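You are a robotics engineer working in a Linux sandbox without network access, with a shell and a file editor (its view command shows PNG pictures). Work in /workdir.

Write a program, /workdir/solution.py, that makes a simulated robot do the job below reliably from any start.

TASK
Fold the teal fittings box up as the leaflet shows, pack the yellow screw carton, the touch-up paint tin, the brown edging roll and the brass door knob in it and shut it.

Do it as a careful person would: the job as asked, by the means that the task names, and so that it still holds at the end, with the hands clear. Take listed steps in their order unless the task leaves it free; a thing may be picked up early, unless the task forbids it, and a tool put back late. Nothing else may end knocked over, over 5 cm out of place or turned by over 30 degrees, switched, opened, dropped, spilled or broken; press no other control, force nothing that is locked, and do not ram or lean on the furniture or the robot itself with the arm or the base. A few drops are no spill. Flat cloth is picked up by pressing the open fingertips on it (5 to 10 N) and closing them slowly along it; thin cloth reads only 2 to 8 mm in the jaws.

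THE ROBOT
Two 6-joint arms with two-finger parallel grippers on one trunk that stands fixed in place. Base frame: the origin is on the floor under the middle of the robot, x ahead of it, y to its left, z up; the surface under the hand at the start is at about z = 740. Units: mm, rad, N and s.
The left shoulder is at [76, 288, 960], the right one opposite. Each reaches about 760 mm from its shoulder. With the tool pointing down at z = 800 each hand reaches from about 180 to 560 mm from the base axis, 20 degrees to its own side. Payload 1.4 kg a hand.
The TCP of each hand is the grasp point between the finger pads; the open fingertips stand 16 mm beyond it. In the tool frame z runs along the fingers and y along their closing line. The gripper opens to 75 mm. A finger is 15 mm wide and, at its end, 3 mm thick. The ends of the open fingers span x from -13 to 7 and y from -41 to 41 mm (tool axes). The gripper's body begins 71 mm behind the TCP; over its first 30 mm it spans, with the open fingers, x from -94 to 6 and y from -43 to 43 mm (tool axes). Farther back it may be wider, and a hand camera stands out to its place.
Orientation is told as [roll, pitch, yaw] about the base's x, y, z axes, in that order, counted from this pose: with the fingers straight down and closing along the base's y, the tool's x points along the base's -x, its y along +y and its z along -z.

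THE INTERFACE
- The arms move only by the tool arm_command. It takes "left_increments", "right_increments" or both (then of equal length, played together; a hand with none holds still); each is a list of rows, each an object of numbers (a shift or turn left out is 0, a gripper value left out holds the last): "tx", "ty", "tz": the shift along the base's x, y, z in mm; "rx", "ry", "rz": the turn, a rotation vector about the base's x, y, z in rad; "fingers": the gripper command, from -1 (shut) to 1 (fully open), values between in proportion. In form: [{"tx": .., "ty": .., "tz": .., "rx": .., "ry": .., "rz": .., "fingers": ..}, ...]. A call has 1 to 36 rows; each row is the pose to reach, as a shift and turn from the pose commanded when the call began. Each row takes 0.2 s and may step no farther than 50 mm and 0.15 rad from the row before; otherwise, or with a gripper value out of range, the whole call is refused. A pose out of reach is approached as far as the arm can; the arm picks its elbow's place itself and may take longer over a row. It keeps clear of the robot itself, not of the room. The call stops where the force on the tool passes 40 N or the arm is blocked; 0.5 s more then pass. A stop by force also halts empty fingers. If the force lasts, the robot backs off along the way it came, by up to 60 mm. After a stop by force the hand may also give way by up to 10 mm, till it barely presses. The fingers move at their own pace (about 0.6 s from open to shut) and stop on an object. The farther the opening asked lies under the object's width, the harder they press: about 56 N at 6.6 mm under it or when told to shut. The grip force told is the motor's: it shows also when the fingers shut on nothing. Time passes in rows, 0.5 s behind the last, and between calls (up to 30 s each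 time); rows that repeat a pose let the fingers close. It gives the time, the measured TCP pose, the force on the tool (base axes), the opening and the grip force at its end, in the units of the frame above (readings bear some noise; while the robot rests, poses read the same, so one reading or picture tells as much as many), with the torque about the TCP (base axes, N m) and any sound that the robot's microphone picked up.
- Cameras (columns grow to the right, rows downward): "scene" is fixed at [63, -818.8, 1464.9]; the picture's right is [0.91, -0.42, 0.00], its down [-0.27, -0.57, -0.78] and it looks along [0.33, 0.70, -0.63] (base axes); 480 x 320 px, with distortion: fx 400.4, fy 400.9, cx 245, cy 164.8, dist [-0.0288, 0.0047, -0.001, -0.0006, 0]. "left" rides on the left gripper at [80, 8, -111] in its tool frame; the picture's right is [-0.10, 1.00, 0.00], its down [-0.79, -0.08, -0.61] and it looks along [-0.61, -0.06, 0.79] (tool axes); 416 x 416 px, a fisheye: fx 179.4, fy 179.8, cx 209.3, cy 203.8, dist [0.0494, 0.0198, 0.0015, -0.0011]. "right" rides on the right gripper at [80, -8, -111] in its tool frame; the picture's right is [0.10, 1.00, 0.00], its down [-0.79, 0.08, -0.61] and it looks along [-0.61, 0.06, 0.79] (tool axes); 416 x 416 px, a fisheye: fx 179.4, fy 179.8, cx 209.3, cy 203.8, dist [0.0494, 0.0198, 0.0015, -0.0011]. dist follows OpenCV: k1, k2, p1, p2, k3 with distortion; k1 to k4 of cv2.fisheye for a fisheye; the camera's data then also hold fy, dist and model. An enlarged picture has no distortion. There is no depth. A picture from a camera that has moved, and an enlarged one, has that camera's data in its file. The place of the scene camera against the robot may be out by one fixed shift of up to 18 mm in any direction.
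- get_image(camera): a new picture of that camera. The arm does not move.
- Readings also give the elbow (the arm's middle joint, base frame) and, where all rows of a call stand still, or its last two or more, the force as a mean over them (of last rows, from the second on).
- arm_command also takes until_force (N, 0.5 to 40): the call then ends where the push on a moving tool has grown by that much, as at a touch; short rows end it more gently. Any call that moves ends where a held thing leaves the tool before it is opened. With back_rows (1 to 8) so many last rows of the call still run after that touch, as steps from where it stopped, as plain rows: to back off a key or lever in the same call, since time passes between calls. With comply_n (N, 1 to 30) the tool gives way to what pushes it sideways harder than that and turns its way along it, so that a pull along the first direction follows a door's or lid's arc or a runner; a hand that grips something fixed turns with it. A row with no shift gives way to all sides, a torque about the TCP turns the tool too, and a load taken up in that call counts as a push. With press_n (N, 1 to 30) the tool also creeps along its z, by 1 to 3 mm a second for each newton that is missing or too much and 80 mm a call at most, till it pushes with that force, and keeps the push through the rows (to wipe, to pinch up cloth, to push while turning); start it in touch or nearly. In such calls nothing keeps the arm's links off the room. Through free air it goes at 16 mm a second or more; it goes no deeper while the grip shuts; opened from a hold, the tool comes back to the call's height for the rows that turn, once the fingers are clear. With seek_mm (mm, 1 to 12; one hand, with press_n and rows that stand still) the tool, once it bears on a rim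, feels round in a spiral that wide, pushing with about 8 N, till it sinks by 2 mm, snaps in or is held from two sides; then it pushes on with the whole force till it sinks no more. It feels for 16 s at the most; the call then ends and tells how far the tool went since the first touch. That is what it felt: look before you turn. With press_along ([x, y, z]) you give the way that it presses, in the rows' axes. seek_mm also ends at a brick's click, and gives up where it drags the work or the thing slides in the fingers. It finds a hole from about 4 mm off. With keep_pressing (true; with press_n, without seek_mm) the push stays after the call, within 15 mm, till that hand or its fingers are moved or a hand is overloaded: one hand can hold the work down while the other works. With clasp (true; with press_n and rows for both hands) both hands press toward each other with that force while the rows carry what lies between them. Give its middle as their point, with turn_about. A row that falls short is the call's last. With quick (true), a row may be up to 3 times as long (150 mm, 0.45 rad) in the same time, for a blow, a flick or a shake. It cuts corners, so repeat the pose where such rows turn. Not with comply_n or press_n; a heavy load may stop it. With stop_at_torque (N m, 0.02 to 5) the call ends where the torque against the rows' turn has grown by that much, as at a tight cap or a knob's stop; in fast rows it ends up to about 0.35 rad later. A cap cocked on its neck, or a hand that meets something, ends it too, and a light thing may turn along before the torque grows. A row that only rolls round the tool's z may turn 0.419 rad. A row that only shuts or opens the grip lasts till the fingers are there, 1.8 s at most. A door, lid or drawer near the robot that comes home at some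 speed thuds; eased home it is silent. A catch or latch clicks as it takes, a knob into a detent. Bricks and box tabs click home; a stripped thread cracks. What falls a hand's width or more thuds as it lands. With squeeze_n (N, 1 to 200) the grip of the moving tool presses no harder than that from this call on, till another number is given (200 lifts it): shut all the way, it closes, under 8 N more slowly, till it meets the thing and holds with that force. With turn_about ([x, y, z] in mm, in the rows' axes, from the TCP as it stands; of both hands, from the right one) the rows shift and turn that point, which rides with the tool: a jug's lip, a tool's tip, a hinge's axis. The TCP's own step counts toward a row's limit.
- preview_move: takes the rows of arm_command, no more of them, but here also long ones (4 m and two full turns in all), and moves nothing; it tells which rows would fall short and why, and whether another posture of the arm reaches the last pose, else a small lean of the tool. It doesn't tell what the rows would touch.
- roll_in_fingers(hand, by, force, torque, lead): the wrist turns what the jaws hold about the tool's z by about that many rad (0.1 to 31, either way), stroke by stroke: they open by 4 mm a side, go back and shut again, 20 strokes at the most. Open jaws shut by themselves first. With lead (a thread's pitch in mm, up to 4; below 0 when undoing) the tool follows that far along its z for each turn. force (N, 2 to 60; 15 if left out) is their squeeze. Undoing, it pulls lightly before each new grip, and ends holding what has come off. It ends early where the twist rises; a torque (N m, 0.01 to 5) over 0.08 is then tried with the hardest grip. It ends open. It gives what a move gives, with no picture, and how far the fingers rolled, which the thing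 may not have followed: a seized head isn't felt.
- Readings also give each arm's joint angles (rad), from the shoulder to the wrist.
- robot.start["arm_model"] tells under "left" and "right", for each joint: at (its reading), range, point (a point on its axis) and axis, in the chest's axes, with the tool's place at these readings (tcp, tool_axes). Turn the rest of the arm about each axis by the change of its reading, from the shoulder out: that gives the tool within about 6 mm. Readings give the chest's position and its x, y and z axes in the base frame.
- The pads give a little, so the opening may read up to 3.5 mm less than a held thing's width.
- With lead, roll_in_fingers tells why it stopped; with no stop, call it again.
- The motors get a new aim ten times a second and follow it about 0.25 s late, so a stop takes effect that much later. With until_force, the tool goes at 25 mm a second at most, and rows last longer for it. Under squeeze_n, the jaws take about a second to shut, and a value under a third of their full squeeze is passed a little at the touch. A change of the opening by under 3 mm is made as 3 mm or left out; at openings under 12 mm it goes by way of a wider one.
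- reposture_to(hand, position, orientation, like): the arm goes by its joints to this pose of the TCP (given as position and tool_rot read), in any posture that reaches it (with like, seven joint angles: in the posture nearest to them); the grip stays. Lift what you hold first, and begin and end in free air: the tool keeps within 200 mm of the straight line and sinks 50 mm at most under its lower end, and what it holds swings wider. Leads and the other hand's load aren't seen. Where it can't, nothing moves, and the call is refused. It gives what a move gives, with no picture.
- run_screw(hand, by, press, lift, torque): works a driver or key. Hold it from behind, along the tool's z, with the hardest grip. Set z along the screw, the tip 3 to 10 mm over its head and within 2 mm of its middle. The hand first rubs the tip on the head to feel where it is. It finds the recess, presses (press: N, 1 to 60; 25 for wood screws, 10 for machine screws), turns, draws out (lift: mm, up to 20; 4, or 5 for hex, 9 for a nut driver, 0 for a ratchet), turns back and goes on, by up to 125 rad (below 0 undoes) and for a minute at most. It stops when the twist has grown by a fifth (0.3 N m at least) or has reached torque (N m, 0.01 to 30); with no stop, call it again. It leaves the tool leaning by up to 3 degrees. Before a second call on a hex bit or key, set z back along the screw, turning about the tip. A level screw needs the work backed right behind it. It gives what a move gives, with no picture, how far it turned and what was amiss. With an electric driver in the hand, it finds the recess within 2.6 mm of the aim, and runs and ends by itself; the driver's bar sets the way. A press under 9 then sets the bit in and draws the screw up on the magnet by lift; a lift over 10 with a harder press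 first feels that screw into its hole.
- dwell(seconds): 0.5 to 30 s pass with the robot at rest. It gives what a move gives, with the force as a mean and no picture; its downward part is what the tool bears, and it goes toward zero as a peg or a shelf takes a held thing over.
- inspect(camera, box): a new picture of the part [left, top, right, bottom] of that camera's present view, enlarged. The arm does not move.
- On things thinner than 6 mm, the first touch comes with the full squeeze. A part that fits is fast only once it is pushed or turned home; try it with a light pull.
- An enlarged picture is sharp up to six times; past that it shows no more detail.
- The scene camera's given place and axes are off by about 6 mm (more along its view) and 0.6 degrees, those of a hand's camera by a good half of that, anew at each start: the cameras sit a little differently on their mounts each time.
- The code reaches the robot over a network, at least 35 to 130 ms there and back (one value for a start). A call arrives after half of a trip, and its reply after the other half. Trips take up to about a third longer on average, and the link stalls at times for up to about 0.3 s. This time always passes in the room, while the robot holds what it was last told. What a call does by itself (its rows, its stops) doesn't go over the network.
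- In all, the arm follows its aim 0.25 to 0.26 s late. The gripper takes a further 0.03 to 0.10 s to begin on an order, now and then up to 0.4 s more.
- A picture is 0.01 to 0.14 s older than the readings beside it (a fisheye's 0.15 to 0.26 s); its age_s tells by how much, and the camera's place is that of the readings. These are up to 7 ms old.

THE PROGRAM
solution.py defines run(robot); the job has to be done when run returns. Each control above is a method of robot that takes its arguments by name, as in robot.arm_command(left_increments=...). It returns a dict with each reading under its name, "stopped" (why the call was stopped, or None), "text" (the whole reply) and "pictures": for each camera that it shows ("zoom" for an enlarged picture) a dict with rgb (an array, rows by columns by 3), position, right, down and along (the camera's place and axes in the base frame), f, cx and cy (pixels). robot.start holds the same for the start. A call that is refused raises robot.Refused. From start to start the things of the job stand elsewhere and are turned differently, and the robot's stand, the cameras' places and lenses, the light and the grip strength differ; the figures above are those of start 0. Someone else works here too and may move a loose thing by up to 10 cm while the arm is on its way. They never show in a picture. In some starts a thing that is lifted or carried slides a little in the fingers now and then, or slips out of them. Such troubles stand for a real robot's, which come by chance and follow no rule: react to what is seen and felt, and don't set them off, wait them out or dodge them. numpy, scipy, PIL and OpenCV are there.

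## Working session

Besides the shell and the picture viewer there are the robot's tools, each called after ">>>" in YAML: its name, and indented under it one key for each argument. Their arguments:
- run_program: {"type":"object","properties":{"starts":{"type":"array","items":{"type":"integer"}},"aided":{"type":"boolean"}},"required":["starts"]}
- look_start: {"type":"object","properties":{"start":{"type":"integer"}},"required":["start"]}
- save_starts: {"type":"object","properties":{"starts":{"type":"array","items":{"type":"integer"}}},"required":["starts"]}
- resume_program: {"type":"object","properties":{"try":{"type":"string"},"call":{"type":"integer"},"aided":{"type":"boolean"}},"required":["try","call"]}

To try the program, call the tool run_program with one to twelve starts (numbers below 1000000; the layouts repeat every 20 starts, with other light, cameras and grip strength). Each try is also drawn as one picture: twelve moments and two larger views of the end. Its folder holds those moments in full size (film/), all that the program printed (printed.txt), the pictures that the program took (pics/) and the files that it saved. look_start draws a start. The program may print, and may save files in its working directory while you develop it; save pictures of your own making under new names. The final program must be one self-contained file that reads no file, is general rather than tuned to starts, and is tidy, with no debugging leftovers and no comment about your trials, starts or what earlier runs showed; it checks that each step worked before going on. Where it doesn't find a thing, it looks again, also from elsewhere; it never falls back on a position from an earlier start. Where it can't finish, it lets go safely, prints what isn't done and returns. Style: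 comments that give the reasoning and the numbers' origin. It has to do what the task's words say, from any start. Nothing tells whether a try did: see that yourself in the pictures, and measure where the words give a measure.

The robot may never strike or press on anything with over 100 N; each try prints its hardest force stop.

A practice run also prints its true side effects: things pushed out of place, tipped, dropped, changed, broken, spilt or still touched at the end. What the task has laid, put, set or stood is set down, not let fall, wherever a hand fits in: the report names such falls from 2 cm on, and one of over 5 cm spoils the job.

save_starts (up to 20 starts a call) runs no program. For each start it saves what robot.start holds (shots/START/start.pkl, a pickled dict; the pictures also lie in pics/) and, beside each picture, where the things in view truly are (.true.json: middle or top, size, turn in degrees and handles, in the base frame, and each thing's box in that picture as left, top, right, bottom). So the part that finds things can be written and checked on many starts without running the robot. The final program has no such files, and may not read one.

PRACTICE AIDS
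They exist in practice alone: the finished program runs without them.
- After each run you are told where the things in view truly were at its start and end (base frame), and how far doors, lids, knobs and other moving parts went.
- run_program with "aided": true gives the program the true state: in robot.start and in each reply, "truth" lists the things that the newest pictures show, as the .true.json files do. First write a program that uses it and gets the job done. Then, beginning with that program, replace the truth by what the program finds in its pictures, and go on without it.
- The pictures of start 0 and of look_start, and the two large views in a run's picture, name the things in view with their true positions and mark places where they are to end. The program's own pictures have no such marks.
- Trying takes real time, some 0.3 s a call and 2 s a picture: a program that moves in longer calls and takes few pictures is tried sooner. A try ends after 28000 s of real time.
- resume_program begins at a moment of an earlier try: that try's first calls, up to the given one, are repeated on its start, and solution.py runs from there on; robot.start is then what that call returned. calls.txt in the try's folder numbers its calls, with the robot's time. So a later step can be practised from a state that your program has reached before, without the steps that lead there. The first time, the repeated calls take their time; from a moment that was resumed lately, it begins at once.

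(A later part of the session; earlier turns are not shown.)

```bash
cd /workdir && cat src/p5_room.py src/p6_worker.py
```

```text
# ---------------------------------------------------------------- the things to pack

def yellowness(view):
    return np.clip(((view.rgb[..., 1] - view.rgb[..., 2]) / (view.rgb.sum(-1) + 30) - 0.08) / 0.08, 0, 1)


def tealness(view):
    return np.clip(-view.warmth / 0.15, 0, 1)


def brownness(view):
    red, green, _ = np.moveaxis(cv2.GaussianBlur(view.rgb, (0, 0), 0.7), -1, 0)
    return np.clip(((red - green) / (red + green + 1) - 0.12) / 0.06, 0, 1)


def lightness(view):
    return np.log(view.rgb[..., 1] + 10)


# A thing shows by a colour: on a face at a height, with half-sizes (one if round) and a hole, and some way
# down its sides.  The least contrast that counts is some 60 % of what a good picture gives.
Mark = namedtuple('Mark', 'colour height half hole skirt least')
# Its mark from afar and from close by, the width that is gripped, and its place in the box (u, v).
Thing = namedtuple('Thing', 'far near width slot')
CARTON = Mark(yellowness, 24, (31, 21), 0, 24, 0.55)
TIN = Mark(tealness, 30, (21,), 0, 4, 0.5)
KNOB = Mark(yellowness, 19, (16,), 0, 4, 0.5)
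THINGS = {
    'screw carton': Thing(CARTON, CARTON, 42, (31, 45)),
    'paint tin': Thing(TIN, TIN, 42, (-27, 40)),
    # The roll is nearly the table's colour, but its core is a light ring.
    'edging roll': Thing(Mark(brownness, 22, (27,), 0, 22, 0.2), Mark(lightness, 22, (15,), 12, 0, 0.2), 54, (33, -42)),
    'door knob': Thing(KNOB, KNOB, 32, (-25, -42)),
}


def mark_pattern(mark, yaw, drift, cell):
    """Weights that give the mean colour on the mark less the mean around it; drift is where its foot appears."""
    around = np.arange(-60, 61, cell)
    inside = np.zeros((len(around),) * 2, np.float32)
    for part in np.linspace(0, mark.skirt / mark.height, 6):
        x, y = around[None] - part * drift[0], around[:, None] - part * drift[1]
        if len(mark.half) == 1:
            depth = mark.half[0] - np.hypot(x, y)
        else:
            depth = np.minimum(mark.half[0] - abs(x * cosd(yaw) + y * sind(yaw)),
                               mark.half[1] - abs(y * cosd(yaw) - x * sind(yaw)))
        inside = np.maximum(inside, np.clip(depth / cell + 0.5, 0, 1))
    inside *= np.hypot(around[None], around[:, None]) >= mark.hole
    border = 2 * int((4 if mark.hole else 10) / cell) + 1
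    rim = cv2.dilate(inside, cv2.getStructuringElement(cv2.MORPH_ELLIPSE, (border, border))) - inside
    return (inside / inside.sum() - rim / rim.sum()).astype(np.float32)


def best_match(seen, mark, xs, ys, yaws, drift=(0, 0), allowed=True):
    yaws = yaws if len(mark.half) > 1 else [0]
    scores = np.array([cv2.filter2D(seen.astype(np.float32), -1, mark_pattern(mark, yaw, drift, xs[1] - xs[0]))
                       for yaw in yaws]) * allowed
    turn, row, column = np.unravel_index(scores.argmax(), scores.shape)
    return np.array([xs[column], ys[row], yaws[turn]], float), scores.max()


def pinpoint(mark, view, near, floor=0):
    """The mark's place within 32 mm of where it is thought to be, and its contrast, from one close picture."""
    around = np.arange(-90, 91)
    xs, ys = near[0] + around, near[1] + around
    points = ground(xs, ys, floor + mark.height)
    seen = view.sample(mark.colour(view), points)
    drift = (view.eye[:2] - near[:2]) * mark.height / (view.eye[2] - TABLE - floor)
    allowed = np.hypot(around[None], around[:, None]) < 32
    place, _ = best_match(seen, mark, xs, ys, np.arange(0, 180, 12), drift, allowed)
    return best_match(seen, mark, xs, ys, place[2] + np.arange(-8, 9, 2), drift, allowed)


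def spot(thing, views, allowed):
    """The thing's place on the whole table, or None; steep, near views count most, and the best has to confirm it."""
    points = ground(MAP_X, MAP_Y, thing.far.height)
    weights = np.array([view.in_sight(points) * (view.eye[2] - TABLE) ** 2 / norm(points - view.eye) ** 4 for view in views])
    seen = np.array([view.sample(thing.far.colour(view), points) for view in views])
    seen = (seen * weights).sum(0) / (weights.sum(0) + 1e-8)
    found = []
    for _ in range(4):
        guess, contrast = best_match(seen, thing.far, MAP_X, MAP_Y, np.arange(0, 180, 15), allowed=allowed)
        around = norm(points[..., :2] - guess[:2]) < 40
        place, close_contrast = pinpoint(thing.near, views[weights[:, around].min(1).argmax()], guess)
        found.append((contrast / thing.far.least + close_contrast / thing.near.least, place))
        allowed = allowed & ~around
    score, place = max(found, key=lambda candidate: candidate[0])
    return place if score > 2 else None


# ---------------------------------------------------------------- keeping clear

# The hand as balls in the fingertips' frame: x, y, z, radius, and the share of the opening added to y.
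HAND = np.array([(0, 0, -8, 8, k / 2) for k in (1, -1)] + [(-30, 4 * k, -42, 12, k / 2) for k in (1, -1)]
                + [(x, y * k, z, 12, 0) for x, y, z in ((-91, 43, -124), (-3, 55, -113), (-47, 50, -118), (-75, 25, -85))
                   for k in (1, -1)]
                + [(-47, 0, -150, 38, 0), (-47, 0, -217, 55, 0), (86, 0, -135, 22, 0), (50, 0, -151, 10, 0), (20, 0, -158, 10, 0)])
FINGER_BALLS = 4
TRUNK_X, TRUNK_Z = 160, 880                 # the robot's own mounting block
THING_RADIUS = 34
AMPLE = 20                                  # mm of clearance past which more is no better


def balls(side, poses, gap):
    """Centres and radii of balls that hold the hand and the forearm, and the joint angles."""
    joints = solve(side, poses)
    pivots = chain(side, joints)[1]
    hand = apply(poses, HAND[:, :3] + np.outer(HAND[:, 4], [0, gap, 0]))
    forearm = pivots[..., 3:4, :] + np.linspace(0, 1, 5)[:, None] * (pivots[..., 2:3, :] - pivots[..., 3:4, :])
    return np.concatenate([hand, forearm], -2), np.r_[HAND[:, 3], 60, [38] * 4], joints


def gap_between(centres, radii, others, other_radii):
    """Least distance between two sets of balls, for each of a stack of the first."""
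    distances = norm(centres[..., :, None, :] - others[..., None, :, :])
    return (distances - radii[:, None] - other_radii).min((-1, -2))


def cell_of(points):
    return tuple(np.clip((points[..., k] - axis[0]) / CELL + 0.5, 0, len(axis) - 1).astype(int)
                 for k, axis in ((1, MAP_Y), (0, MAP_X)))


class Room:
    """What stands on the table, and where the table ends."""

    def __init__(self):
        self.free = np.full((len(MAP_Y), len(MAP_X)), 200.0)    # distance to anything that must stay untouched
        self.bare = self.free                                   # distance to anything that isn't bare table
        self.charted = False
        self.edge = (0, 0)                                      # the near edge, as x = a y + b
        self.things = {}                                        # name: x, y, yaw

    def chart(self, views, box):
        """Table is what shows as wood from several sides; what never does, beyond the near edge, stands on it."""
        points = ground(MAP_X, MAP_Y, 0)
        seen = np.array([card_or_wood(view.sample(view.warmth, points)) for view in views])
        sight = np.array([view.in_sight(points) for view in views])
        wood = ((seen < 0) & sight).sum(0) >= np.maximum(0.4 * sight.sum(0), 1)
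        blank = np.isfinite(box.depth(np.array([400, 0, 1e5]), points.reshape(-1, 3) - [400, 0, 1e5]))
        table = cv2.morphologyEx((wood | blank.reshape(wood.shape)).astype(np.uint8), cv2.MORPH_OPEN, np.ones((5, 5)))
        rows = abs(MAP_Y) < 450
        ys, xs = MAP_Y[rows], MAP_X[table[rows].argmax(1)]
        slope = np.median((xs[100:] - xs[:-100]) / (100 * CELL))
        self.edge = slope, np.median(xs - slope * ys)
        self.bare = CELL * distance_transform_edt(cv2.morphologyEx(table, cv2.MORPH_CLOSE, np.ones((3, 3))))
        # Patches narrower than 60 mm are the things to pack, their shadows and the table's joints.
        taken = ((table == 0) & (self.inside_edge(points) > 120)).astype(np.uint8)
        self.free = CELL * distance_transform_edt(cv2.morphologyEx(taken, cv2.MORPH_OPEN, np.ones((15, 15))) == 0)

    def distance(self, points, things=()):
        """From the fixtures, and from these things."""
        return np.min([self.free[cell_of(points)]]
                      + [norm(points[..., :2] - self.things[name][:2]) - THING_RADIUS for name in things], 0)

    def inside_edge(self, points):
        return points[..., 0] - np.polyval(self.edge, points[..., 1])

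    def clearance(self, side, poses, gap=40, things=()):
        """The tightest margin at each pose, in mm; a joint's last rad counts as 150 mm."""
        centres, radii, joints = balls(side, poses, gap)
        x, z = centres[..., 0], centres[..., 2]
        margins = [150 * (np.minimum(joints - JOINT_LOW, JOINT_HIGH - joints) - 0.05),
                   130 * (1 - np.cos(joints[..., 2:3] - 0.24)) / 0.7 - 6,       # what reach is left
                   np.maximum(x - TRUNK_X, z - TRUNK_Z) - np.minimum(radii, 25) - 5,
                   2 * (z - radii - TABLE)[..., FINGER_BALLS:],
                   np.maximum(self.distance(centres), z - TABLE - 280) - radii - 8]
        margins += [np.maximum(norm(centres[..., :2] - self.things[name][:2]) - THING_RADIUS, z - TABLE - 30) - radii
                    for name in things]
        return np.concatenate(margins, -1).min(-1)


# ---------------------------------------------------------------- choosing a way

# One way to make a move: the hand, its key poses in the frame of the box or a thing, its opening, its
# clearance from the card, a handicap in mm of clearance, and what the move needs to know to go this way.
Option = namedtuple('Option', 'side poses gap free cost choice')
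BOTH = (LEFT, RIGHT)
ON_TABLE = table_pose(0, 0, 0)


def options(sides, poses, gap, card, cost, choice):
    """The same poses for each of these hands; the fingers may touch the card, the rest of the hand not."""
    poses = np.array(poses)
    body = HAND[FINGER_BALLS:]
    free = gap_between(apply(poses, body[:, :3]), body[:, 3], card, 0).min()
    return [Option(side, poses, gap, min(AMPLE, 2 * free + 8), cost, choice) for side in sides]


def card_points(angles, without=()):
    """The card in the box's own frame."""
    return Shape((0, 0, 0), angles).points(without) - [0, 0, TABLE]


def mirrored(side, x, y, z, heading, tilt, roll):
    """A pose given for the left hand, for either hand."""
    return shift(x, y * side, z) @ pointing(heading * side, tilt, roll * side)


def backed(pose, distance):
    return pose @ shift(0, 0, -distance)


def raised(pose, height):
    return shift(0, 0, height) @ pose


# ---------------------------------------------------------------- getting about and looking

# Out of the other arm's way, with the camera turned to the box.
REST = (310, 430, 860, 15, 0, -42)
# First the table from high up, then the blank from low down, in poses as varied as those of the work.
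HIGH_VIEWS = [(340, 230, 930, -20, 0, 0), (440, 150, 900, -70, 0, 0), (490, 260, 900, 0, 30, 0),
              (420, 260, 900, 85, 0, 0), (400, 420, 900, 10, 0, 0)]
LOW_VIEWS = [(420, 110, 820, 0, 20, -40), (490, 60, 830, -25, 35, 0), (430, 60, 820, 0, 25, 35),
             (380, 40, 820, -30, 0, 0), (420, 80, 820, 55, -15, 0), (340, 120, 820, -110, 0, 0)]
WIDE_REACHES = (50, 30, 18, 10, 5, 3)       # for the pictures of an arm whose errors aren't known yet


class Worker:
    """Moves about and looks, whatever the job."""

    def __init__(self, robot):
        self.motion = Motion(robot)
        self.arms = self.motion.arms
        self.eyes = Eyes(self.arms)
        self.room = Room()
        self.gains = {camera: white_balance(picture) for camera, picture in robot.start['pictures'].items()}
        self.scene = View(robot.start['pictures']['scene'], self.gains['scene'])
        self.loose = None                   # the creases that were worked on since the last look

    @property
    def box(self):
        return self.eyes.box

    def other(self, arm):
        return self.arms[-arm.side]

    def way(self, pose, gap=None, push=NO_PUSH):
        """A way-point given in the box's frame."""
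        return Way(self.box.pose @ pose, gap, self.box.pose[:3, :3] @ push)

    def ways(self, poses):
        return [self.way(pose) for pose in poses]

    def move(self, arm, ways, **pace):
        self.motion.move({arm: ways}, **pace)

    def rate(self, option, places, things=()):
        """The option's tightest margin, less its handicap, with its frame at each of these places."""
        poses = table_pose(*np.transpose(places))[:, None] @ option.poses
        return np.minimum(self.room.clearance(option.side, poses, option.gap, things).min(1), option.free) - option.cost

    def choose(self, choices, place=None, beside=None, things=None):
        """The best option here, and its rating; beside is the pose or poses that the other hand has meanwhile."""
        place = self.box.place if place is None else place
        ratings = []
        for option in choices:
            rating = self.rate(option, [place], self.room.things if things is None else things)[0]
            if beside is not None:
                centres, radii, _ = balls(-option.side, np.reshape(beside, (-1, 4, 4)), 10)
                apart = gap_between(*balls(option.side, table_pose(*place) @ option.poses, option.gap)[:2],
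                                    centres.reshape(-1, 3), np.tile(radii, len(centres)))
                rating = min(rating, apart.min() - option.cost)
            ratings.append(rating)
        return choices[np.argmax(ratings)], max(ratings)

    def route(self, arm, goal):
        """Up, across by the joints and down again, as low as the box, the room and the other arm allow."""
        start, other = arm.aim(), self.other(arm)
        others = balls(other.side, other.aim(), other.width)[:2]
        card, home = self.box.points()[::2], np.array([330, 330 * arm.side])
        best = -np.inf, None
        for back, height in itertools.product((0, 50, 120), (815, 850, 890, 940, 1000)):
            ends = [make_pose(pose[:3, :3], [*(pose[:2, 3] + back * unit(home - pose[:2, 3])), max(pose[2, 3], height)])
                    for pose in (start, goal)]
            first, last = solve(arm.side, np.array(ends))
            across = chain(arm.side, np.linspace(first, last, int(abs(last - first).max() / 0.15) + 2))[0]
            poses = np.array([blend(start, ends[0], 0.6), *ends, *across, blend(goal, ends[1], 0.6)])
            centres, radii, _ = balls(arm.side, poses, max(arm.gap, 40))
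            # Near its two ends a path may be as close to the card as they are.
            leeway = np.maximum(0, 45 - np.minimum(*[norm(poses[:, :3, 3] - end[:3, 3]) for end in (start, goal)]))
            score = min(AMPLE, self.room.clearance(arm.side, poses, arm.gap, self.room.things).min(),
                        gap_between(centres, radii, *others).min() - 15,
                        (gap_between(centres, radii, card, 0) + leeway).min()) - height / 60 - back / 30
            if score > best[0]:
                best = score, [ends[0], *across[1:-1], ends[1], goal]
        return best[1]

    def travel(self, arm, goal, gap=None):
        self.move(arm, [Way(pose, gap) for pose in self.route(arm, goal)], step=35, turn=7, hold=1,
                  squeeze=None if gap is None else 200)
        if not arm.in_step:
            self.motion.get_in_step(arm)

    def rest(self, arm):
        pose = mirrored(arm.side, *REST)
        if norm(arm.aim()[:3, 3] - pose[:3, 3]) > 20:
            self.travel(arm, pose, 75)

    def picture(self, arm):
        return View(self.motion.call('get_image', camera=arm.name)['pictures'][arm.name], self.gains[arm.name], arm)

    def scene_picture(self):
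        """The scene camera's view of the box, enlarged."""
        self.scene.correct(self.eyes.state)
        pixels = self.scene.project(self.box.points())
        low, high = np.clip([pixels.min(0) - 25, pixels.max(0) + 25], 0, self.scene.rgb.shape[1::-1]).astype(int)
        reply = self.motion.call('inspect', camera='scene', box=[*low.tolist(), *high.tolist()])
        return View(reply['pictures']['zoom'], self.gains['scene'])

    def tour(self, arm, poses):
        """Pictures from those of these poses that are clear of the room."""
        for numbers in poses:
            pose = mirrored(arm.side, *numbers)
            if self.room.clearance(arm.side, pose, 75) > 0:
                self.travel(arm, pose, 75)
                yield self.picture(arm)
        self.rest(arm)

    def survey(self):
        """Find the blank, learn the errors of the arms and cameras from it, and map the table."""
        for arm in self.arms.values():
            self.motion.get_in_step(arm)
        self.rest(self.arms[RIGHT])
        high = [view for arm in self.arms.values() for view in self.tour(arm, HIGH_VIEWS)]
        self.eyes.aim(high)
        self.eyes.expect_place(self.eyes.search(high, np.arange(-180, 180, 6)), 35)
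        for view in high:
            self.eyes.admit([view])
            self.eyes.fit([view], WIDE_REACHES)
        self.eyes.admit(high)
        self.room.chart(high, self.box)
        for arm in self.arms.values():
            views = [view for view in high if view.side == arm.side]
            for view in self.tour(arm, LOW_VIEWS):
                views.append(view)
                self.eyes.admit([view])
                self.eyes.fit([view])
            self.eyes.fit_mount(views)
        scene = [self.scene_picture()]
        self.eyes.admit(scene + high)
        self.eyes.fit(scene, WIDE_REACHES)
        self.look()
        self.room.charted = True
        return high

    def look(self, slack=8):
        """See where the box and its loose creases are: from where the hands stand, else from better places."""
        views = [self.picture(arm) for arm in self.arms.values()] + [self.scene_picture()]
        if not self.eyes.track(views, slack, self.loose):
            raise Trouble('the box does not look as expected')
        self.loose = None

    def hover(self, arm, pose, gap):
        """Go to a pose in the box's frame, and correct it by a picture from there."""
        self.travel(arm, self.box.pose @ pose, gap)
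        if not self.eyes.track([self.picture(arm)], 3):
            raise Trouble('the box has moved')
        self.move(arm, self.way(pose))
        self.motion.settle(arm)

    def view_pose(self, arm, target):
        """A clear pose with the camera 25 cm from a point, looking at it aslant."""
        heading = np.degrees(np.arctan2(target[1] - FOOT * arm.side, target[0] - 60))
        card, choices = self.box.points() - [0, 0, TABLE], []
        for turn, tilt, distance in itertools.product((0, -30, 30), (25, 40, 10), (130, 180)):
            pose = shift(*target - [0, 0, TABLE]) @ pointing(heading + turn, tilt) @ shift(-80, 0, -distance)
            choices += options([arm.side], [pose, backed(pose, -70)], 75, card, len(choices) / 4, pose)
        return ON_TABLE @ self.choose(choices, (0, 0, 0), self.other(arm).aim())[0].choice

    def find_box(self):
        """Look from both sides, and search the whole table if the box is not about where it was."""
        views = [self.scene_picture()]
        for arm in self.arms.values():
            views.append(self.picture(arm))
            self.travel(arm, self.view_pose(arm, apply(self.box.pose, [50, 0, 20])), 75)
            views.append(self.picture(arm))
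            self.rest(arm)
        before = self.eyes.state.copy(), self.eyes.covariance.copy()
        if not self.eyes.track(views, 10, self.loose):
            self.eyes.state, self.eyes.covariance = before
            self.eyes.aim(views)
            self.eyes.expect_place(self.eyes.search(views, np.arange(-60, 61, 5)), 10)
            if not self.eyes.track(views, 10, self.loose):
                raise Trouble('the box is not to be found')
        self.loose = None
```

```bash
cd /workdir && cat src/p7_moves.py dev/devlog.py
```

```text
# ---------------------------------------------------------------- the moves, in the box's frame

# A crease keeps about 0.64 (fold - 12) degrees of a fold that is held for 10 s, so square takes a fold of 146.
OVERFOLD, HOLD_SECONDS, SQUARE = 146, 10, 86
DONE_FROM = 79                              # the next panels push a crease the rest of the way
SIDES = ['left side', 'right side']
EARS = {side: [f'{name} front ear', f'{name} back ear'] for side, name in SIDE_NAME.items()}
FRONT = ['front wall', 'wall top', 'inner wall']
LID_FLAPS = ['left wing', 'right wing', 'flap']
BACK = ['back wall', 'lid']
FLAT = dict.fromkeys(CREASES, 0)
SIDES_UP = {**FLAT, **dict.fromkeys(SIDES, SQUARE)}
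EARS_IN = {**SIDES_UP, **dict.fromkeys(EARS[LEFT] + EARS[RIGHT], SQUARE)}
LOCKED = {**dict.fromkeys(SIDES + [EARS[LEFT][0], EARS[RIGHT][0]], 89.5), **dict(zip(FRONT, (89.5, 87, 93)))}
TRAY = {**EARS_IN, **LOCKED}
CREASED = {**TRAY, **dict.fromkeys(LID_FLAPS, SQUARE)}
FLIPS = (1, -1)


def across_crease(flip, tilt):
    """Fingers down and closing across a crease; flip says which way along it they face."""
    return pointing(90 - 90 * flip, tilt)


def face_grip(part, angles, angle, radius, flip, tilt, along=0):
    """The fingers on both faces of a panel folded by an angle, coming from its free edge, leaning by tilt."""
    return (crease_frame(part, angles) @ rot(0, angle) @ shift(along, radius, 0) @ rot(0, -90)
            @ across_crease(flip, tilt))


# A flat panel can't be gripped.  One finger presses on its neighbour, the other stands on the table
# beyond its edge; squeezing and rolling about the first lifts that edge.

def prise_pose(part, flip, tilt, roll, gap):
    inner_finger = shift(0, PANELS[part].length - 68, CARD / 2 + 4 * sind(tilt))
    return PANELS[part].hinge @ inner_finger @ rot(0, roll) @ shift(0, gap / 2, 0) @ across_crease(flip, tilt)


def prise_options(part, angles):
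    card, choices = card_points(angles), []
    for flip, tilt in itertools.product(FLIPS, (0, 8, 15, 22)):
        poses = [prise_pose(part, flip, tilt, roll, 75) for roll in (0, 24)]
        choices += options(BOTH, poses + [raised(poses[0], 50)], 75, card, abs(tilt - 13) / 3, (flip, tilt))
    return choices


# Lower than 50 degrees the hand would lie on the table, so a low panel is taken at that slope, by a
# finger slid under its edge as deep as the table allows, and is then folded only far enough for a deep grip.
LOWEST_GRIP, PRISE_BELOW, SHALLOW_BELOW, GRIP_GAP = 50, 13, 35, 26


def fold_plan(part, angle, flip, tilt, along):
    """The grip's radius, the poses of the way in, and the angles to grip at, fold to and let go at."""
    length, slope = PANELS[part].length, max(angle, LOWEST_GRIP)
    depth = min(22, (length * sind(angle) - 4.5) / sind(slope) - 5 * sind(tilt))
    shallow = angle < SHALLOW_BELOW
    edge = shift(along, length * cosd(angle), length * sind(angle))
    entry = edge @ rot(0, slope) @ shift(0, -depth, shallow * (GRIP_GAP / 2 - 3)) @ rot(0, -90) @ across_crease(flip, tilt)
    if shallow:
        offsets = [(0, 14, 30), (0, 14, 0), (0, 0, 0)]
    else:
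        offsets = np.outer([depth + 25, depth + 8, 0], [0, cosd(slope), sind(slope)])
    way_in = PANELS[part].hinge @ shift(*np.transpose(offsets)) @ entry
    return length - depth, way_in, (slope, 95, 55) if shallow else (slope, OVERFOLD, 88)


def fold_options(part, angles):
    card, choices = card_points(angles, moved_by([part])), []
    for flip, tilt, along in itertools.product(FLIPS, (0, 15, 25, 32, 38, 44), (0, -16, 16)):
        radius, way_in, (start, top, _) = fold_plan(part, angles[part], flip, tilt, along)
        poses = [way_in[0], *face_grip(part, FLAT, sweep(start, top, 25), radius, flip, tilt, along)]
        # A shallow grip holds less card the more it leans.
        cost = tilt / 6 + max(tilt - 38, 0) if angles[part] < SHALLOW_BELOW else tilt / 25
        choices += options(BOTH, poses, GRIP_GAP, card, cost + abs(along) / 8, (flip, tilt, along))
    return choices


def panel_options(part, angles):
    return (prise_options if angles[part] < PRISE_BELOW else fold_options)(part, angles)


def handle(part, angle, flip, tilt, along=0):
    """A raised side is the box's handle."""
    return face_grip(part, FLAT, np.clip(angle, LOWEST_GRIP, 90), 25.5, flip, tilt, along)


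def handle_options(parts, angles, sides=BOTH):
    choices = []
    for part, flip, tilt in itertools.product(parts, FLIPS, (-15, 0, 15, 30)):
        grip = handle(part, angles[part], flip, tilt)
        choices += options(sides, [grip, backed(grip, 45)], 40, card_points(angles, moved_by([part])),
                           abs(tilt - 10) / 8, (part, flip, tilt))
    return choices


def ear_grip(part, angles, angle, flip, tilt):
    """An ear is gripped from above, 38 mm out, so that the hand turns about an upright axis."""
    return face_grip(part, angles, angle, 38, flip, tilt)


def ear_options(part, angles, side):
    card, choices = card_points(angles, [part]), []
    upward = np.sign(crease_frame(part, angles)[2, 0])
    # Where the wrist can't turn all the way, the grip starts ahead by a lead and pulls the ear into line.
    for flip, lean, lead in itertools.product(FLIPS, (-20, -10, 0, 10, 20), (0, 15, 30)):
        tilt, start = lean - 90 * flip * upward, max(angles[part], lead)
        poses = ear_grip(part, angles, np.linspace(start, OVERFOLD, 4), flip, tilt)
        choices += options([side], [backed(poses[0], 45), *poses], 30, card, (abs(lean) + lead) / 10, (flip, tilt, start))
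    return choices


# The front wall, its top and the inner wall curl up together.  The tray is tipped to lift their free edge for a grip.
TIPPED = shift(76.5, 0, 1) @ rot(1, 9) @ shift(-76.5, 0, 0)


def curl_grip(each, flip, tilt):
    return face_grip('inner wall', dict.fromkeys(FRONT, each), each, 27, flip, tilt, along=-20)


def curl_options(angles):
    card, choices = card_points(angles, FRONT), []
    for flip, tilt in itertools.product(FLIPS, (0, 15, 30)):
        poses = curl_grip(np.array([17, 37]), flip, tilt)
        choices += options([RIGHT], [*poses, backed(poses[0], 45)], 44, card, tilt / 5, (flip, tilt))
    return choices


# How the three creases share a growing turn when the inner wall is pushed from outside.
CURL = np.array([(0, 0, 0), (16, 8, 28), (43, 13, 40), (79, 15, 45), (90, 19, 58), (90, 21, 90), (90, 25, 118)])
ROLLING_V, ROLLING_TILT = -66, 20
# Then the fingers straddle both walls and close in: the outer and the inner finger's distance
# from the front wall, their height, and the push toward the lid and upward.
STRADDLE = [(-22, 36, 48, 0, -4), (-18, 33, 35, 0, -4), (-12, 29, 25, 0, -4),
            (-1.5, 22, 19, 3, -4), (-1.5, 15, 18, 4, -4), (-1.5, 8, 18, 3, -3)]
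BASE_PRESS = shift(35, 25, CARD) @ pointing(-30, 8, -24)
WALL_PRESS = shift(-71.5, 70, 53) @ pointing(-90, 25, 0)


def curl_angles(total):
    return {part: np.interp(total, CURL.sum(1), column) for part, column in zip(FRONT, CURL.T)}


def rolling_way(total):
    """One finger pushes the inner wall up and over, first by its edge, then by its face; the other comes to lie outside."""
    wall = panel_frame('inner wall', curl_angles(total))
    edge, to_crease, inward = apply(wall, [-178.7, ROLLING_V, CARD / 2]), wall[:3, 0], wall[:3, 2]
    hand = pointing(90, ROLLING_TILT, -np.interp(total, [60, 170], [20, 0]))
    along_fingers, toward_lid = hand[:3, 2], -hand[:3, 1]
    finger = edge + (16 * along_fingers - 4 * toward_lid if total < 100 else 16 * to_crease - 3.5 * inward)
    gap = min(np.interp(total, [150, 175], [0, 62]), max(finger[0] + 76.5 + 22, 0))
    return shift(*finger - toward_lid * gap / 2) @ hand, gap, inward * np.interp(total, [16, 170], [0.8, 3.5])


def straddle_way(outer, inner, height, push_u, push_z):
    pose = shift(-76.5 + (outer + inner) / 2, ROLLING_V, height) @ pointing(90, ROLLING_TILT)
    return pose, inner - outer, (push_u, 0, push_z)


def back_angles(total):
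    return {'back wall': np.minimum(total, 90), 'lid': np.maximum(total - 90, 0)}


BACK_LIFT = 75


def back_grip(angles, total, flip, tilt):
    """The left wing is the handle for the lid and the back wall."""
    return face_grip('left wing', {**angles, **back_angles(total)}, angles['left wing'], 20, flip, tilt)


def back_options(angles):
    card, choices = card_points(angles, moved_by(BACK)), []
    for flip, tilt in itertools.product(FLIPS, (-30, -20, -10, 0, 10, 20, 30)):
        poses = back_grip(angles, np.linspace(0, BACK_LIFT, 4), flip, tilt)
        choices += options([LEFT], [backed(poses[0], 45), *poses], 30, card, abs(tilt) / 10, (flip, tilt))
    return choices


GRIP_HEIGHT = 9                             # of the fingertips over a thing's underside
CARRY_TILTS = (20, 10, 30, 0, 38)


def pick_options(thing, tilt, card):
    """In the thing's own frame; the carton is taken across its width."""
    choices = []
    for heading in range(0, 360, 180 if len(thing.near.half) > 1 else 20):
        grip = shift(0, 0, GRIP_HEIGHT) @ pointing(heading, tilt)
        choices += options(BOTH, [grip, raised(grip, 65)], 75, card, abs(tilt - 20) / 4, grip)
    return choices


def slot_options(thing, tilt, angles, sides=BOTH):
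    """The left pair is gripped along the box and the right pair across it: there the fingers have room."""
    card, choices = card_points(angles), []
    for heading in (-90, 90) if thing.slot[1] > 0 else (0, 180):
        grip = shift(*thing.slot, CARD + 0.5 + GRIP_HEIGHT) @ pointing(heading, tilt)
        choices += options(sides, [grip, raised(grip, 62)], thing.width + 9, card, 0, grip)
    return choices


PUSH_V, FLAP_V = 40, -50


def lid_push(total, start):
    """Shut fingers push the lid up by its far edge and then down by its face; the back wall takes most of the turn first."""
    wall = min(88 + 2 * np.clip((total - 140) / 15, 0, 1), start['back wall'] + 0.85 * (total - sum(map(start.get, BACK))))
    lid = panel_frame('lid', {'back wall': wall, 'lid': total - wall})
    hand = pointing(-90, np.interp(total, [15, 95], [38, 15]), -np.interp(total, [15, 95, 170], [35, 5, 8]))
    if total <= 90:
        finger = apply(lid, [269, PUSH_V, 0]) + 20 * hand[:3, 2] + 4.5 * hand[:3, 1]
    else:
        finger = apply(lid, [np.interp(total, [90, 150], [248, 215]), PUSH_V, 0]) + 3 * sind(total) * hand[:3, 1]
    return shift(*finger) @ hand


def flap_push(u, z):
    return shift(u, FLAP_V, z) @ pointing(90, 0, -35)


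def one_option(side, poses, gap=0):
    return [Option(side, np.array(poses), gap, AMPLE, 0, None)]


# Where the box (x, y, yaw) leaves the arms most room on a clear table, for each part of the work.
SIDES_PLACE, FRONT_PLACE, LID_PLACE, CLOSING_PLACE = (380, 0, 0), (430, 30, 38), (290, -120, 45), (385, -10, 45)
PLACE_STEPS = np.array(list(itertools.product(np.arange(-30, 91, 15), np.arange(-90, 121, 30), np.arange(-30, 31, 7.5))))


def locking_needs():
    rolling = [rolling_way(total)[0] for total in (52, 110, 175)] + [straddle_way(*STRADDLE[-1])[0]]
    return [one_option(RIGHT, rolling, 30), one_option(LEFT, [BASE_PRESS, WALL_PRESS, raised(WALL_PRESS, 40)])]


def shutting_needs(angles):
    start = angles['back wall'] + angles['lid']
    return [one_option(LEFT, [lid_push(total, angles) for total in np.linspace(start, 180, 6)]),
            one_option(RIGHT, [flap_push(-95, 76), flap_push(-60, 62)])]



# ======== dev harness (not part of the final program)
import pickle, sys, os, time, glob
np.set_printoptions(precision=1,suppress=True,linewidth=200,legacy='1.25')
CFG=dict(resume=None,override=False,stop=None,verbose=True)
N=[0]; TRUTH={}; TRACKS=[]; CK={}; JOB=[]; PICS={}; LAST={}
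SHORT={p:''.join(w[0] for w in p.split()) for p in CREASES}; SHORT.update({'lid':'lid','flap':'flap'})
def note_truth(r):
    for t in r.get('truth',[]):
        TRUTH[t['name'].replace('teal fittings box ','').replace('lid wing','wing').replace('lid flap','flap')]=(N[0],t)
def tang(p): return TRUTH[p][1]['now'] if p in TRUTH else np.nan
def tplace():
    if 'teal fittings box' not in TRUTH: return np.full(3,np.nan)
    b=TRUTH['teal fittings box'][1]; return np.array([*b['centre'][:2],(b['yaw']+270)%360-180])
def say(*a):
    if CFG['verbose']: print(N[0],*a)
    with open('full.txt','a') as f: print(N[0],*a,file=f)
def quiet(*a):
    with open('full.txt','a') as f: print(N[0],*a,file=f)
def ints(x): return ','.join('%.0f'%v for v in x)
def caller():
    f=sys._getframe(2); names=[]
    while f:
        if f.f_code.co_name not in('call','send','move','_logged','<listcomp>','until','run','_until','_run','<genexpr>','_track','_picture'): names.append(f.f_code.co_name)
        if f.f_code.co_name=='run': break
        f=f.f_back
    return '<'.join(names[:3])
_call=Motion.call
def _logged(self,name,**kw):
    r=_call(self,name,**kw); N[0]+=1; note_truth(r); LAST['r']=r
    odd=[l for l in r['text'].split('\n') if l and not l.startswith(('stops so far','t:','left_','right_','chest','left joints','right joints'))]
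    if name=='arm_command' and JOB:
        j=JOB[0]; inv=np.linalg.inv(j.box.pose)
        for a in self.arms.values():
            if a.name+'_increments' in kw:
                quiet(caller(),a.name[0],ints(apply(inv,a.aim()[:3,3])),'lag',ints(inv[:3,:3]@a.lag()),'F',ints(inv[:3,:3]@r[a.name+'_contact_force']),'w%.1f'%a.width,
                      ' '.join(f'{SHORT[p]}{tang(p)}' for p in (j.loose.creases if j.loose else ()) if TRUTH.get(p,(0,))[0]==N[0]))
        if odd: say('!!',caller(),[o[:130] for o in odd])
    return r
Motion.call=_logged
_vinit=View.__init__
def _view(self,picture,gains,arm=None):
    _vinit(self,picture,gains,arm); self.n=N[0]
    PICS[N[0]]=(dict(picture),gains,arm and (arm.side,arm.joints.copy(),arm.sense.copy()),{k:v[1] for k,v in TRUTH.items()})
View.__init__=_view
_track0=Eyes.track
def _track(self,views,slack,loose=None):
    rec=dict(n=N[0],state=self.state.copy(),cov=self.covariance.copy(),views=[v.n for v in views],slack=slack,loose=loose and (loose.creases,np.array(loose.choices)),
             truth={p:tang(p) for p in CREASES},tplace=tplace(),who=caller()); before=self.box.place
    ok=_track0(self,views,slack,loose); rec['after']=self.state.copy(); TRACKS.append(rec)
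    tally=sum(v.outline_tally(self.box) for v in views); A=self.box.angles
    bad=[p for p in CREASES if abs(A[p]-tang(p))>(5 if p not in FRONT+BACK else 9) and TRUTH[p][0]>=views[0].n]
    show=[p for p in CREASES if p in bad or (loose and p in loose.creases)]
    (say if bad or not ok or loose else quiet)('see',rec['who'],'OK' if ok else 'NO',ints(tally),'at',ints(self.box.place),'by',ints(self.box.place-before),'err',ints(self.box.place-tplace()),
        *[f'{SHORT[p]} {A[p]:.0f}/{tang(p)}'+'*'*(p in bad) for p in show])
    if CFG['override']:
        for p in bad: self.expect(p,tang(p),2)
        return True
    return ok
Eyes.track=_track
def dump(j):
    plain=lambda o,skip=():{k:v for k,v in vars(o).items() if k not in skip}
    return pickle.dumps(dict(arms={s:plain(a) for s,a in j.arms.items()},clicks=j.motion.clicks,state=j.eyes.state,cov=j.eyes.covariance,room=plain(j.room),
        job=plain(j,('motion','arms','eyes','room','scene','loose','carried')),loose=j.loose and tuple(j.loose),scene=PICS[0],truth=TRUTH))
def restore(j,blob):
    d=pickle.loads(blob)
    for s,a in j.arms.items(): vars(a).update(d['arms'][s])
    j.motion.clicks=d['clicks']; j.eyes.state,j.eyes.covariance=d['state'],d['cov']; j.eyes.publish(); vars(j.room).update(d['room']); vars(j).update(d['job'])
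    j.loose=d['loose'] and Loose(*d['loose']); TRUTH.update(d['truth'])
class Halt(BaseException): pass
_until0=Job.until
def _until(self,what,done,step,tries):
    if LAST.get('skip'):
        if what!=LAST['skip']: return
        LAST['skip']=None
    if CFG['stop'] and CFG['stop'] in what: raise Halt
    def stepped():
        CK[N[0]]=(what,dump(self)); (quiet if LAST.get('what')==what else say)('--',what); LAST['what']=what; step()
    _until0(self,what,done,stepped,tries)
Job.until=_until
_jinit=Job.__init__
def _init(self,robot):
    note_truth(robot.start)
    if CFG['resume']:
        run,call=CFG['resume']; what,blob=pickle.load(open(glob.glob(f'/workdir/runs/{run}_*/ck.pkl' if len(run)==3 else f'/workdir/runs/{run}/ck.pkl')[0],'rb'))[call]
        robot.start.setdefault('pictures',{}); robot.start['pictures']={'scene':pickle.loads(blob)['scene'][0]}
        _jinit(self,robot); restore(self,blob); N[0]=call; LAST['skip']=what
    else: _jinit(self,robot)
    JOB.append(self)
Job.__init__=_init
_pin0=pinpoint
def pinpoint(mark,view,near,floor=0):
    p,c=_pin0(mark,view,near,floor)
    if caller().split('<')[0]!='spot': quiet('pinpoint',caller(),ints(p),'off',ints((p-near)[:2]),'%.2f'%c)
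    return p,c
_run=run
def run(robot):
    t0=time.time()
    try: _run(robot)
    except Halt: print('halted')
    finally:
        print('calls',N[0],'real',round(time.time()-t0),'sim',LAST['r'].get('t'),'truth',' '.join(f'{SHORT[p]}{tang(p)}' for p in CREASES) if TRUTH else '')
        pickle.dump(CK,open('ck.pkl','wb')); pickle.dump((TRACKS,PICS),open('tracks.pkl','wb'))
```

```bash
cd /workdir && sed -n 1,280p src/p8_job.py
```

```text
# ---------------------------------------------------------------- the job

COMFORT = 4                                 # mm of margin with which a move is made without more ado
CARD_IN_JAWS = (0.9, 5)                     # the pads give, so 3 mm of card reads about 2
THING_SQUEEZE = 25


def pressing(newtons):
    return 0, 0, -newtons


class Job(Worker):
    def __init__(self, robot):
        super().__init__(robot)
        self.holds = {}                     # side: the grip that this hand has on a side of the box
        self.carried = None                 # the arm, the thing's name and the grip on it
        self.packed = []
        self.locked = False

    # ------------------------------------------------------------ trying, and trying again

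    def until(self, what, done, step, tries):
        """Repeat a step, which goes by what was last seen, until it has worked."""
        upset = False
        for _ in range(tries):
            try:
                if upset:
                    self.recover()
                    upset = False
                if done():
                    return
                step()
            except Trouble as trouble:
                print(f'{what}: {trouble}')
                upset = True
        if upset or not done():
            raise GiveUp(what)

    def release_all(self):
        """Stop pushing, put back what is carried, open the fingers and draw the hands out."""
        if self.carried:
            arm, name, grip = self.carried
            if arm.width > 10:
                self.put(table_pose(*self.room.things[name]) @ grip, 75)
            self.carried = None
        self.holds.clear()
        for arm in self.arms.values():
            tip, gap = arm.tip(), min(arm.width + 20, 75)
            if tip[2, 3] < TABLE + 100 or arm.width < 70:
                self.move(arm, [Way(tip), Way(raised(tip, 3), gap), Way(raised(tip, 3)), Way(backed(tip, 35))],
                          step=12, squeeze=200)
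        for arm in self.arms.values():
            self.rest(arm)

    def recover(self):
        self.release_all()
        self.find_box()

    def best(self, choices, beside=None):
        """The arm and the choice of the best option; a hand that isn't needed makes way."""
        option, rating = self.choose(choices, beside=beside)
        if rating < -15:
            raise Trouble('there is no room for the hand')
        if beside is None:
            self.rest(self.arms[-option.side])
        return self.arms[option.side], option.choice

    # ------------------------------------------------------------ holding and moving the box

    def grip_card(self, arm, pose):
        self.move(arm, self.way(pose, 0), step=5, hold=4)
        if not CARD_IN_JAWS[0] < arm.width < CARD_IN_JAWS[1]:
            raise Trouble(f'the {arm.name} fingers read {arm.width:.1f} mm, not a card')

    def let_go(self, arm, pose):
        self.holds.pop(arm.side, None)
        self.move(arm, [self.way(pose, 24), self.way(pose), self.way(backed(pose, 30)), self.way(backed(pose, 60), 75)],
                  step=15)

    def take_hold(self, arm, part, flip, tilt):
        self.hover(arm, backed(handle(part, self.box.angles[part], flip, tilt), 38), 40)
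        grip = handle(part, self.box.angles[part], flip, tilt)
        self.move(arm, self.way(grip), step=12)
        self.grip_card(arm, grip)
        self.holds[arm.side] = grip

    def hold_side(self, side, beside=None):
        """Have a hand keep the box still by the side next to it."""
        if side not in self.holds:
            arm, choice = self.best(handle_options([SIDE_NAME[side] + ' side'], self.box.angles, [side]), beside)
            self.take_hold(arm, *choice)
        return self.arms[side]

    def drop_holds(self):
        for side, grip in list(self.holds.items()):
            self.let_go(self.arms[side], grip)

    def comfort(self, needs, places):
        """At each place, how well the worst served need is served by its best option."""
        worst = np.full(len(places), float(AMPLE))
        for need in needs:
            best = np.full(len(places), -200.0)
            for option in sorted(need, key=lambda option: option.cost - option.free):
                # Only where it might do better than the options before it, and it would matter.
                open_ = best < np.minimum(worst, option.free - option.cost) - 1
                if open_.any():
                    best[open_] = np.maximum(best[open_], self.rate(option, np.array(places)[open_], self.room.things))
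            worst = np.minimum(worst, best)
        return worst

    def bring(self, nominal, needs, ahead=()):
        """Unless the needs are met where the box is, carry it to where they are, and if possible those ahead too."""
        raised_sides = [part for part in SIDES if self.box.angles[part] > SHALLOW_BELOW]
        for _ in range(3):
            start = self.box.place
            comfort = self.comfort(needs, [start])[0]
            if comfort >= COMFORT or not raised_sides:
                return
            places, card = nominal + PLACE_STEPS, card_points(self.box.angles)[::3]
            stations = [start[None], (start + places) / 2, places]
            handles = handle_options(raised_sides, self.box.angles)
            carrying = np.array([np.min(np.broadcast_arrays(*[self.rate(option, at, self.room.things) for at in stations]), 0)
                                 for option in handles])
            now, midway, there = (self.room.distance(apply(table_pose(*at.T), card), self.room.things).min(1) - 10
                                  for at in stations)
            # The base's middle stays 5 cm inside the table's edge; the lid's weight lies farther in.
            margins = np.min([self.comfort(needs, places), carrying.max(0) + 5, there, midway - min(now[0] - 12, 0),
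                              self.room.inside_edge(places) - 45], 0)
            later = np.clip(self.comfort(ahead, places), -8, 12) if ahead else 0
            best = np.argmax(2 * np.minimum(margins, 10) + later - norm(PLACE_STEPS * [1, 1, 3]) / 20)
            if margins[best] < comfort + 2:
                return
            self.drop_holds()
            arm, choice = self.best([handles[carrying[:, best].argmax()]])
            self.take_hold(arm, *choice)
            path = np.linspace(self.box.place, places[best], 8)
            self.move(arm, [Way(pose) for pose in table_pose(*path.T) @ self.holds[arm.side]], step=14, turn=3.5)
            self.motion.settle(arm)
            self.eyes.expect_place(places[best], 8)
            self.drop_holds()
            self.look()

    # ------------------------------------------------------------ folding

    def working_on(self, part, result):
        """From here on the crease may be anywhere; the next look decides."""
        self.loose = Loose([part], np.arange(-3, 106, 3))
        self.eyes.expect(part, result, 5)

    def prise(self, part, arm, flip, tilt):
        def pose(roll, gap=75):
            return prise_pose(part, flip, tilt, roll, gap)

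        level = -2.3                        # the outer finger stands a card's thickness lower
        # An edge that lies on the table slips off past 17 degrees; once the finger gets under it, it stays.
        rolls, result = ((17,), 6) if self.box.angles[part] < 3.5 else ((12, 24), 16)
        self.hover(arm, raised(pose(level), 45), 75)
        self.move(arm, self.way(raised(pose(level), 12)))
        self.motion.settle(arm)
        self.working_on(part, result)
        self.move(arm, [self.way(pose(level)), self.way(pose(level), None, pressing(13))], step=6)
        self.move(arm, self.way(pose(level, 68), 0, pressing(19)), hold=5, squeeze=13)
        for roll in rolls:
            self.move(arm, self.way(pose(roll, arm.width - 1), None, pressing(19)), turn=3.5)
        eased = raised(arm.tip(), 6)
        self.move(arm, [Way(eased, 75), Way(eased), self.way(raised(pose(0), 60))], squeeze=200)

    def fold(self, part, arm, *choice):
        self.hover(arm, fold_plan(part, self.box.angles[part], *choice)[1][0], GRIP_GAP)
        radius, way_in, (start, top, end) = fold_plan(part, self.box.angles[part], *choice)

        def grip(angle):
            return face_grip(part, FLAT, angle, radius, *choice)

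        self.move(arm, self.way(way_in[1]))
        self.motion.settle(arm)
        self.working_on(part, 0.64 * (top - 12))
        self.move(arm, self.way(way_in[2]), step=7)
        self.crease(arm, grip, start, top, end, HOLD_SECONDS * (top == OVERFOLD))

    def crease(self, arm, grip, start, top, end, seconds):
        """Grip, fold, hold, and go back to about where the crease will stay before letting go."""
        self.grip_card(arm, grip(start))
        self.move(arm, self.ways(grip(sweep(start, top, 6))), step=15)
        if seconds:
            self.motion.call('dwell', seconds=seconds)
        self.move(arm, self.ways(grip(sweep(top, end, 6))), step=15)
        self.let_go(arm, grip(end))

    def work_ahead(self, parts):
        """The needs of the steps that are left for these parts."""
        needs = []
        for part in (part for part in parts if not self.is_folded(part)):
            if part.endswith('ear'):
                needs.append(ear_options(part, SIDES_UP, LEFT if part in EARS[LEFT] else RIGHT))
            else:
                needs += [panel_options(part, {**self.box.angles, part: angle}) for angle in (0, 17, 46)
                          if angle > self.box.angles[part] - 10]
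        return needs

    def raise_panel(self, part, nominal, group):
        """One more step toward upright, for a side, a wing or the flap."""
        self.bring(nominal, [panel_options(part, self.box.angles)], self.work_ahead(group))
        step = self.prise if self.box.angles[part] < PRISE_BELOW else self.fold
        arm, choice = self.best(panel_options(part, self.box.angles))
        step(part, arm, *choice)
        self.look()

    def fold_ear(self, part, side):
        self.bring(SIDES_PLACE, [handle_options([SIDE_NAME[-side] + ' side'], self.box.angles, [-side])]
                   + self.work_ahead(EARS[side]), self.work_ahead(EARS[-side]))
        holder = self.hold_side(-side)
        arm, (flip, tilt, start) = self.best(ear_options(part, self.box.angles, side), holder.aim())

        def grip(angle):
            return ear_grip(part, self.box.angles, angle, flip, tilt)

        def entry():
            return make_pose(grip(start)[:3, :3], grip(self.box.angles[part])[:3, 3])

        self.hover(arm, backed(entry(), 38), 44)
        self.move(arm, self.way(entry()), step=12)
        self.working_on(part, SQUARE)
        self.crease(arm, grip, start, OVERFOLD, 88, HOLD_SECONDS)
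        self.look(4)

    def is_folded(self, part):
        return self.box.angles[part] >= DONE_FROM

    def total(self, parts):
        return sum(self.box.angles[part] for part in parts)

    def working_on_front(self):
        self.loose = Loose(FRONT, [(wall, top, inner) for wall in range(0, 91, 10)
                                   for top, inner in ((0, 0), (4, 14), (8, 28), (15, 45), (25, 65), (45, 80))])

    def curl_front(self):
        """Give the front's three creases enough of a set for a finger to get under the inner wall."""
        self.bring(FRONT_PLACE, [handle_options(SIDES[:1], self.box.angles, [LEFT]), curl_options(self.box.angles)]
                   + locking_needs())
        holder = self.hold_side(LEFT)
        arm, choice = self.best(curl_options(self.box.angles), holder.aim())

        def grip(each):
            return curl_grip(each, *choice)

        edge = apply(TIPPED @ panel_frame('inner wall', self.box.angles), [-178.7, -20, CARD / 2])
        entry = make_pose(grip(17)[:3, :3], edge)
        self.hover(arm, backed(entry, 25), 44)
        self.working_on_front()
        self.move(holder, self.way(TIPPED @ self.holds[LEFT]), step=8, turn=2.5)
        self.move(arm, self.way(backed(entry, -20)), step=10)
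        self.grip_card(arm, backed(entry, -20))
        self.motion.move({arm: self.way(grip(17)), holder: self.way(self.holds[LEFT])}, step=6, turn=2.5)
        self.crease(arm, grip, 17, 37, 16, 5)
        for part, angle in curl_angles(52).items():
            self.eyes.expect(part, angle, 5)
        self.drop_holds()
        self.look()

    def press(self, arm, pose, newtons):
        self.hover(arm, raised(pose, 25), 0)
        self.move(arm, self.way(raised(pose, 8)), step=10)
        self.motion.settle(arm)
        self.move(arm, [self.way(pose), self.way(pose, None, pressing(newtons))], step=8, hold=1)

    def lift_off(self, arm):
        tip = arm.tip()
        self.move(arm, [Way(tip), Way(raised(tip, 70))], step=20)

    def lock_front(self):
        """Roll the inner wall over, pinch it to the front wall, and push the wall's top down till the tabs click."""
        left, right = self.arms[LEFT], self.arms[RIGHT]
        self.bring(FRONT_PLACE, locking_needs())
        self.rest(right)
        self.press(left, BASE_PRESS, 16)
        start = min(self.total(FRONT), 90)
        beside = shift(-18, 0, 0) @ rolling_way(start)[0]
        self.hover(right, raised(beside, 30), 0)
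        self.move(right, self.way(beside), step=15)
```

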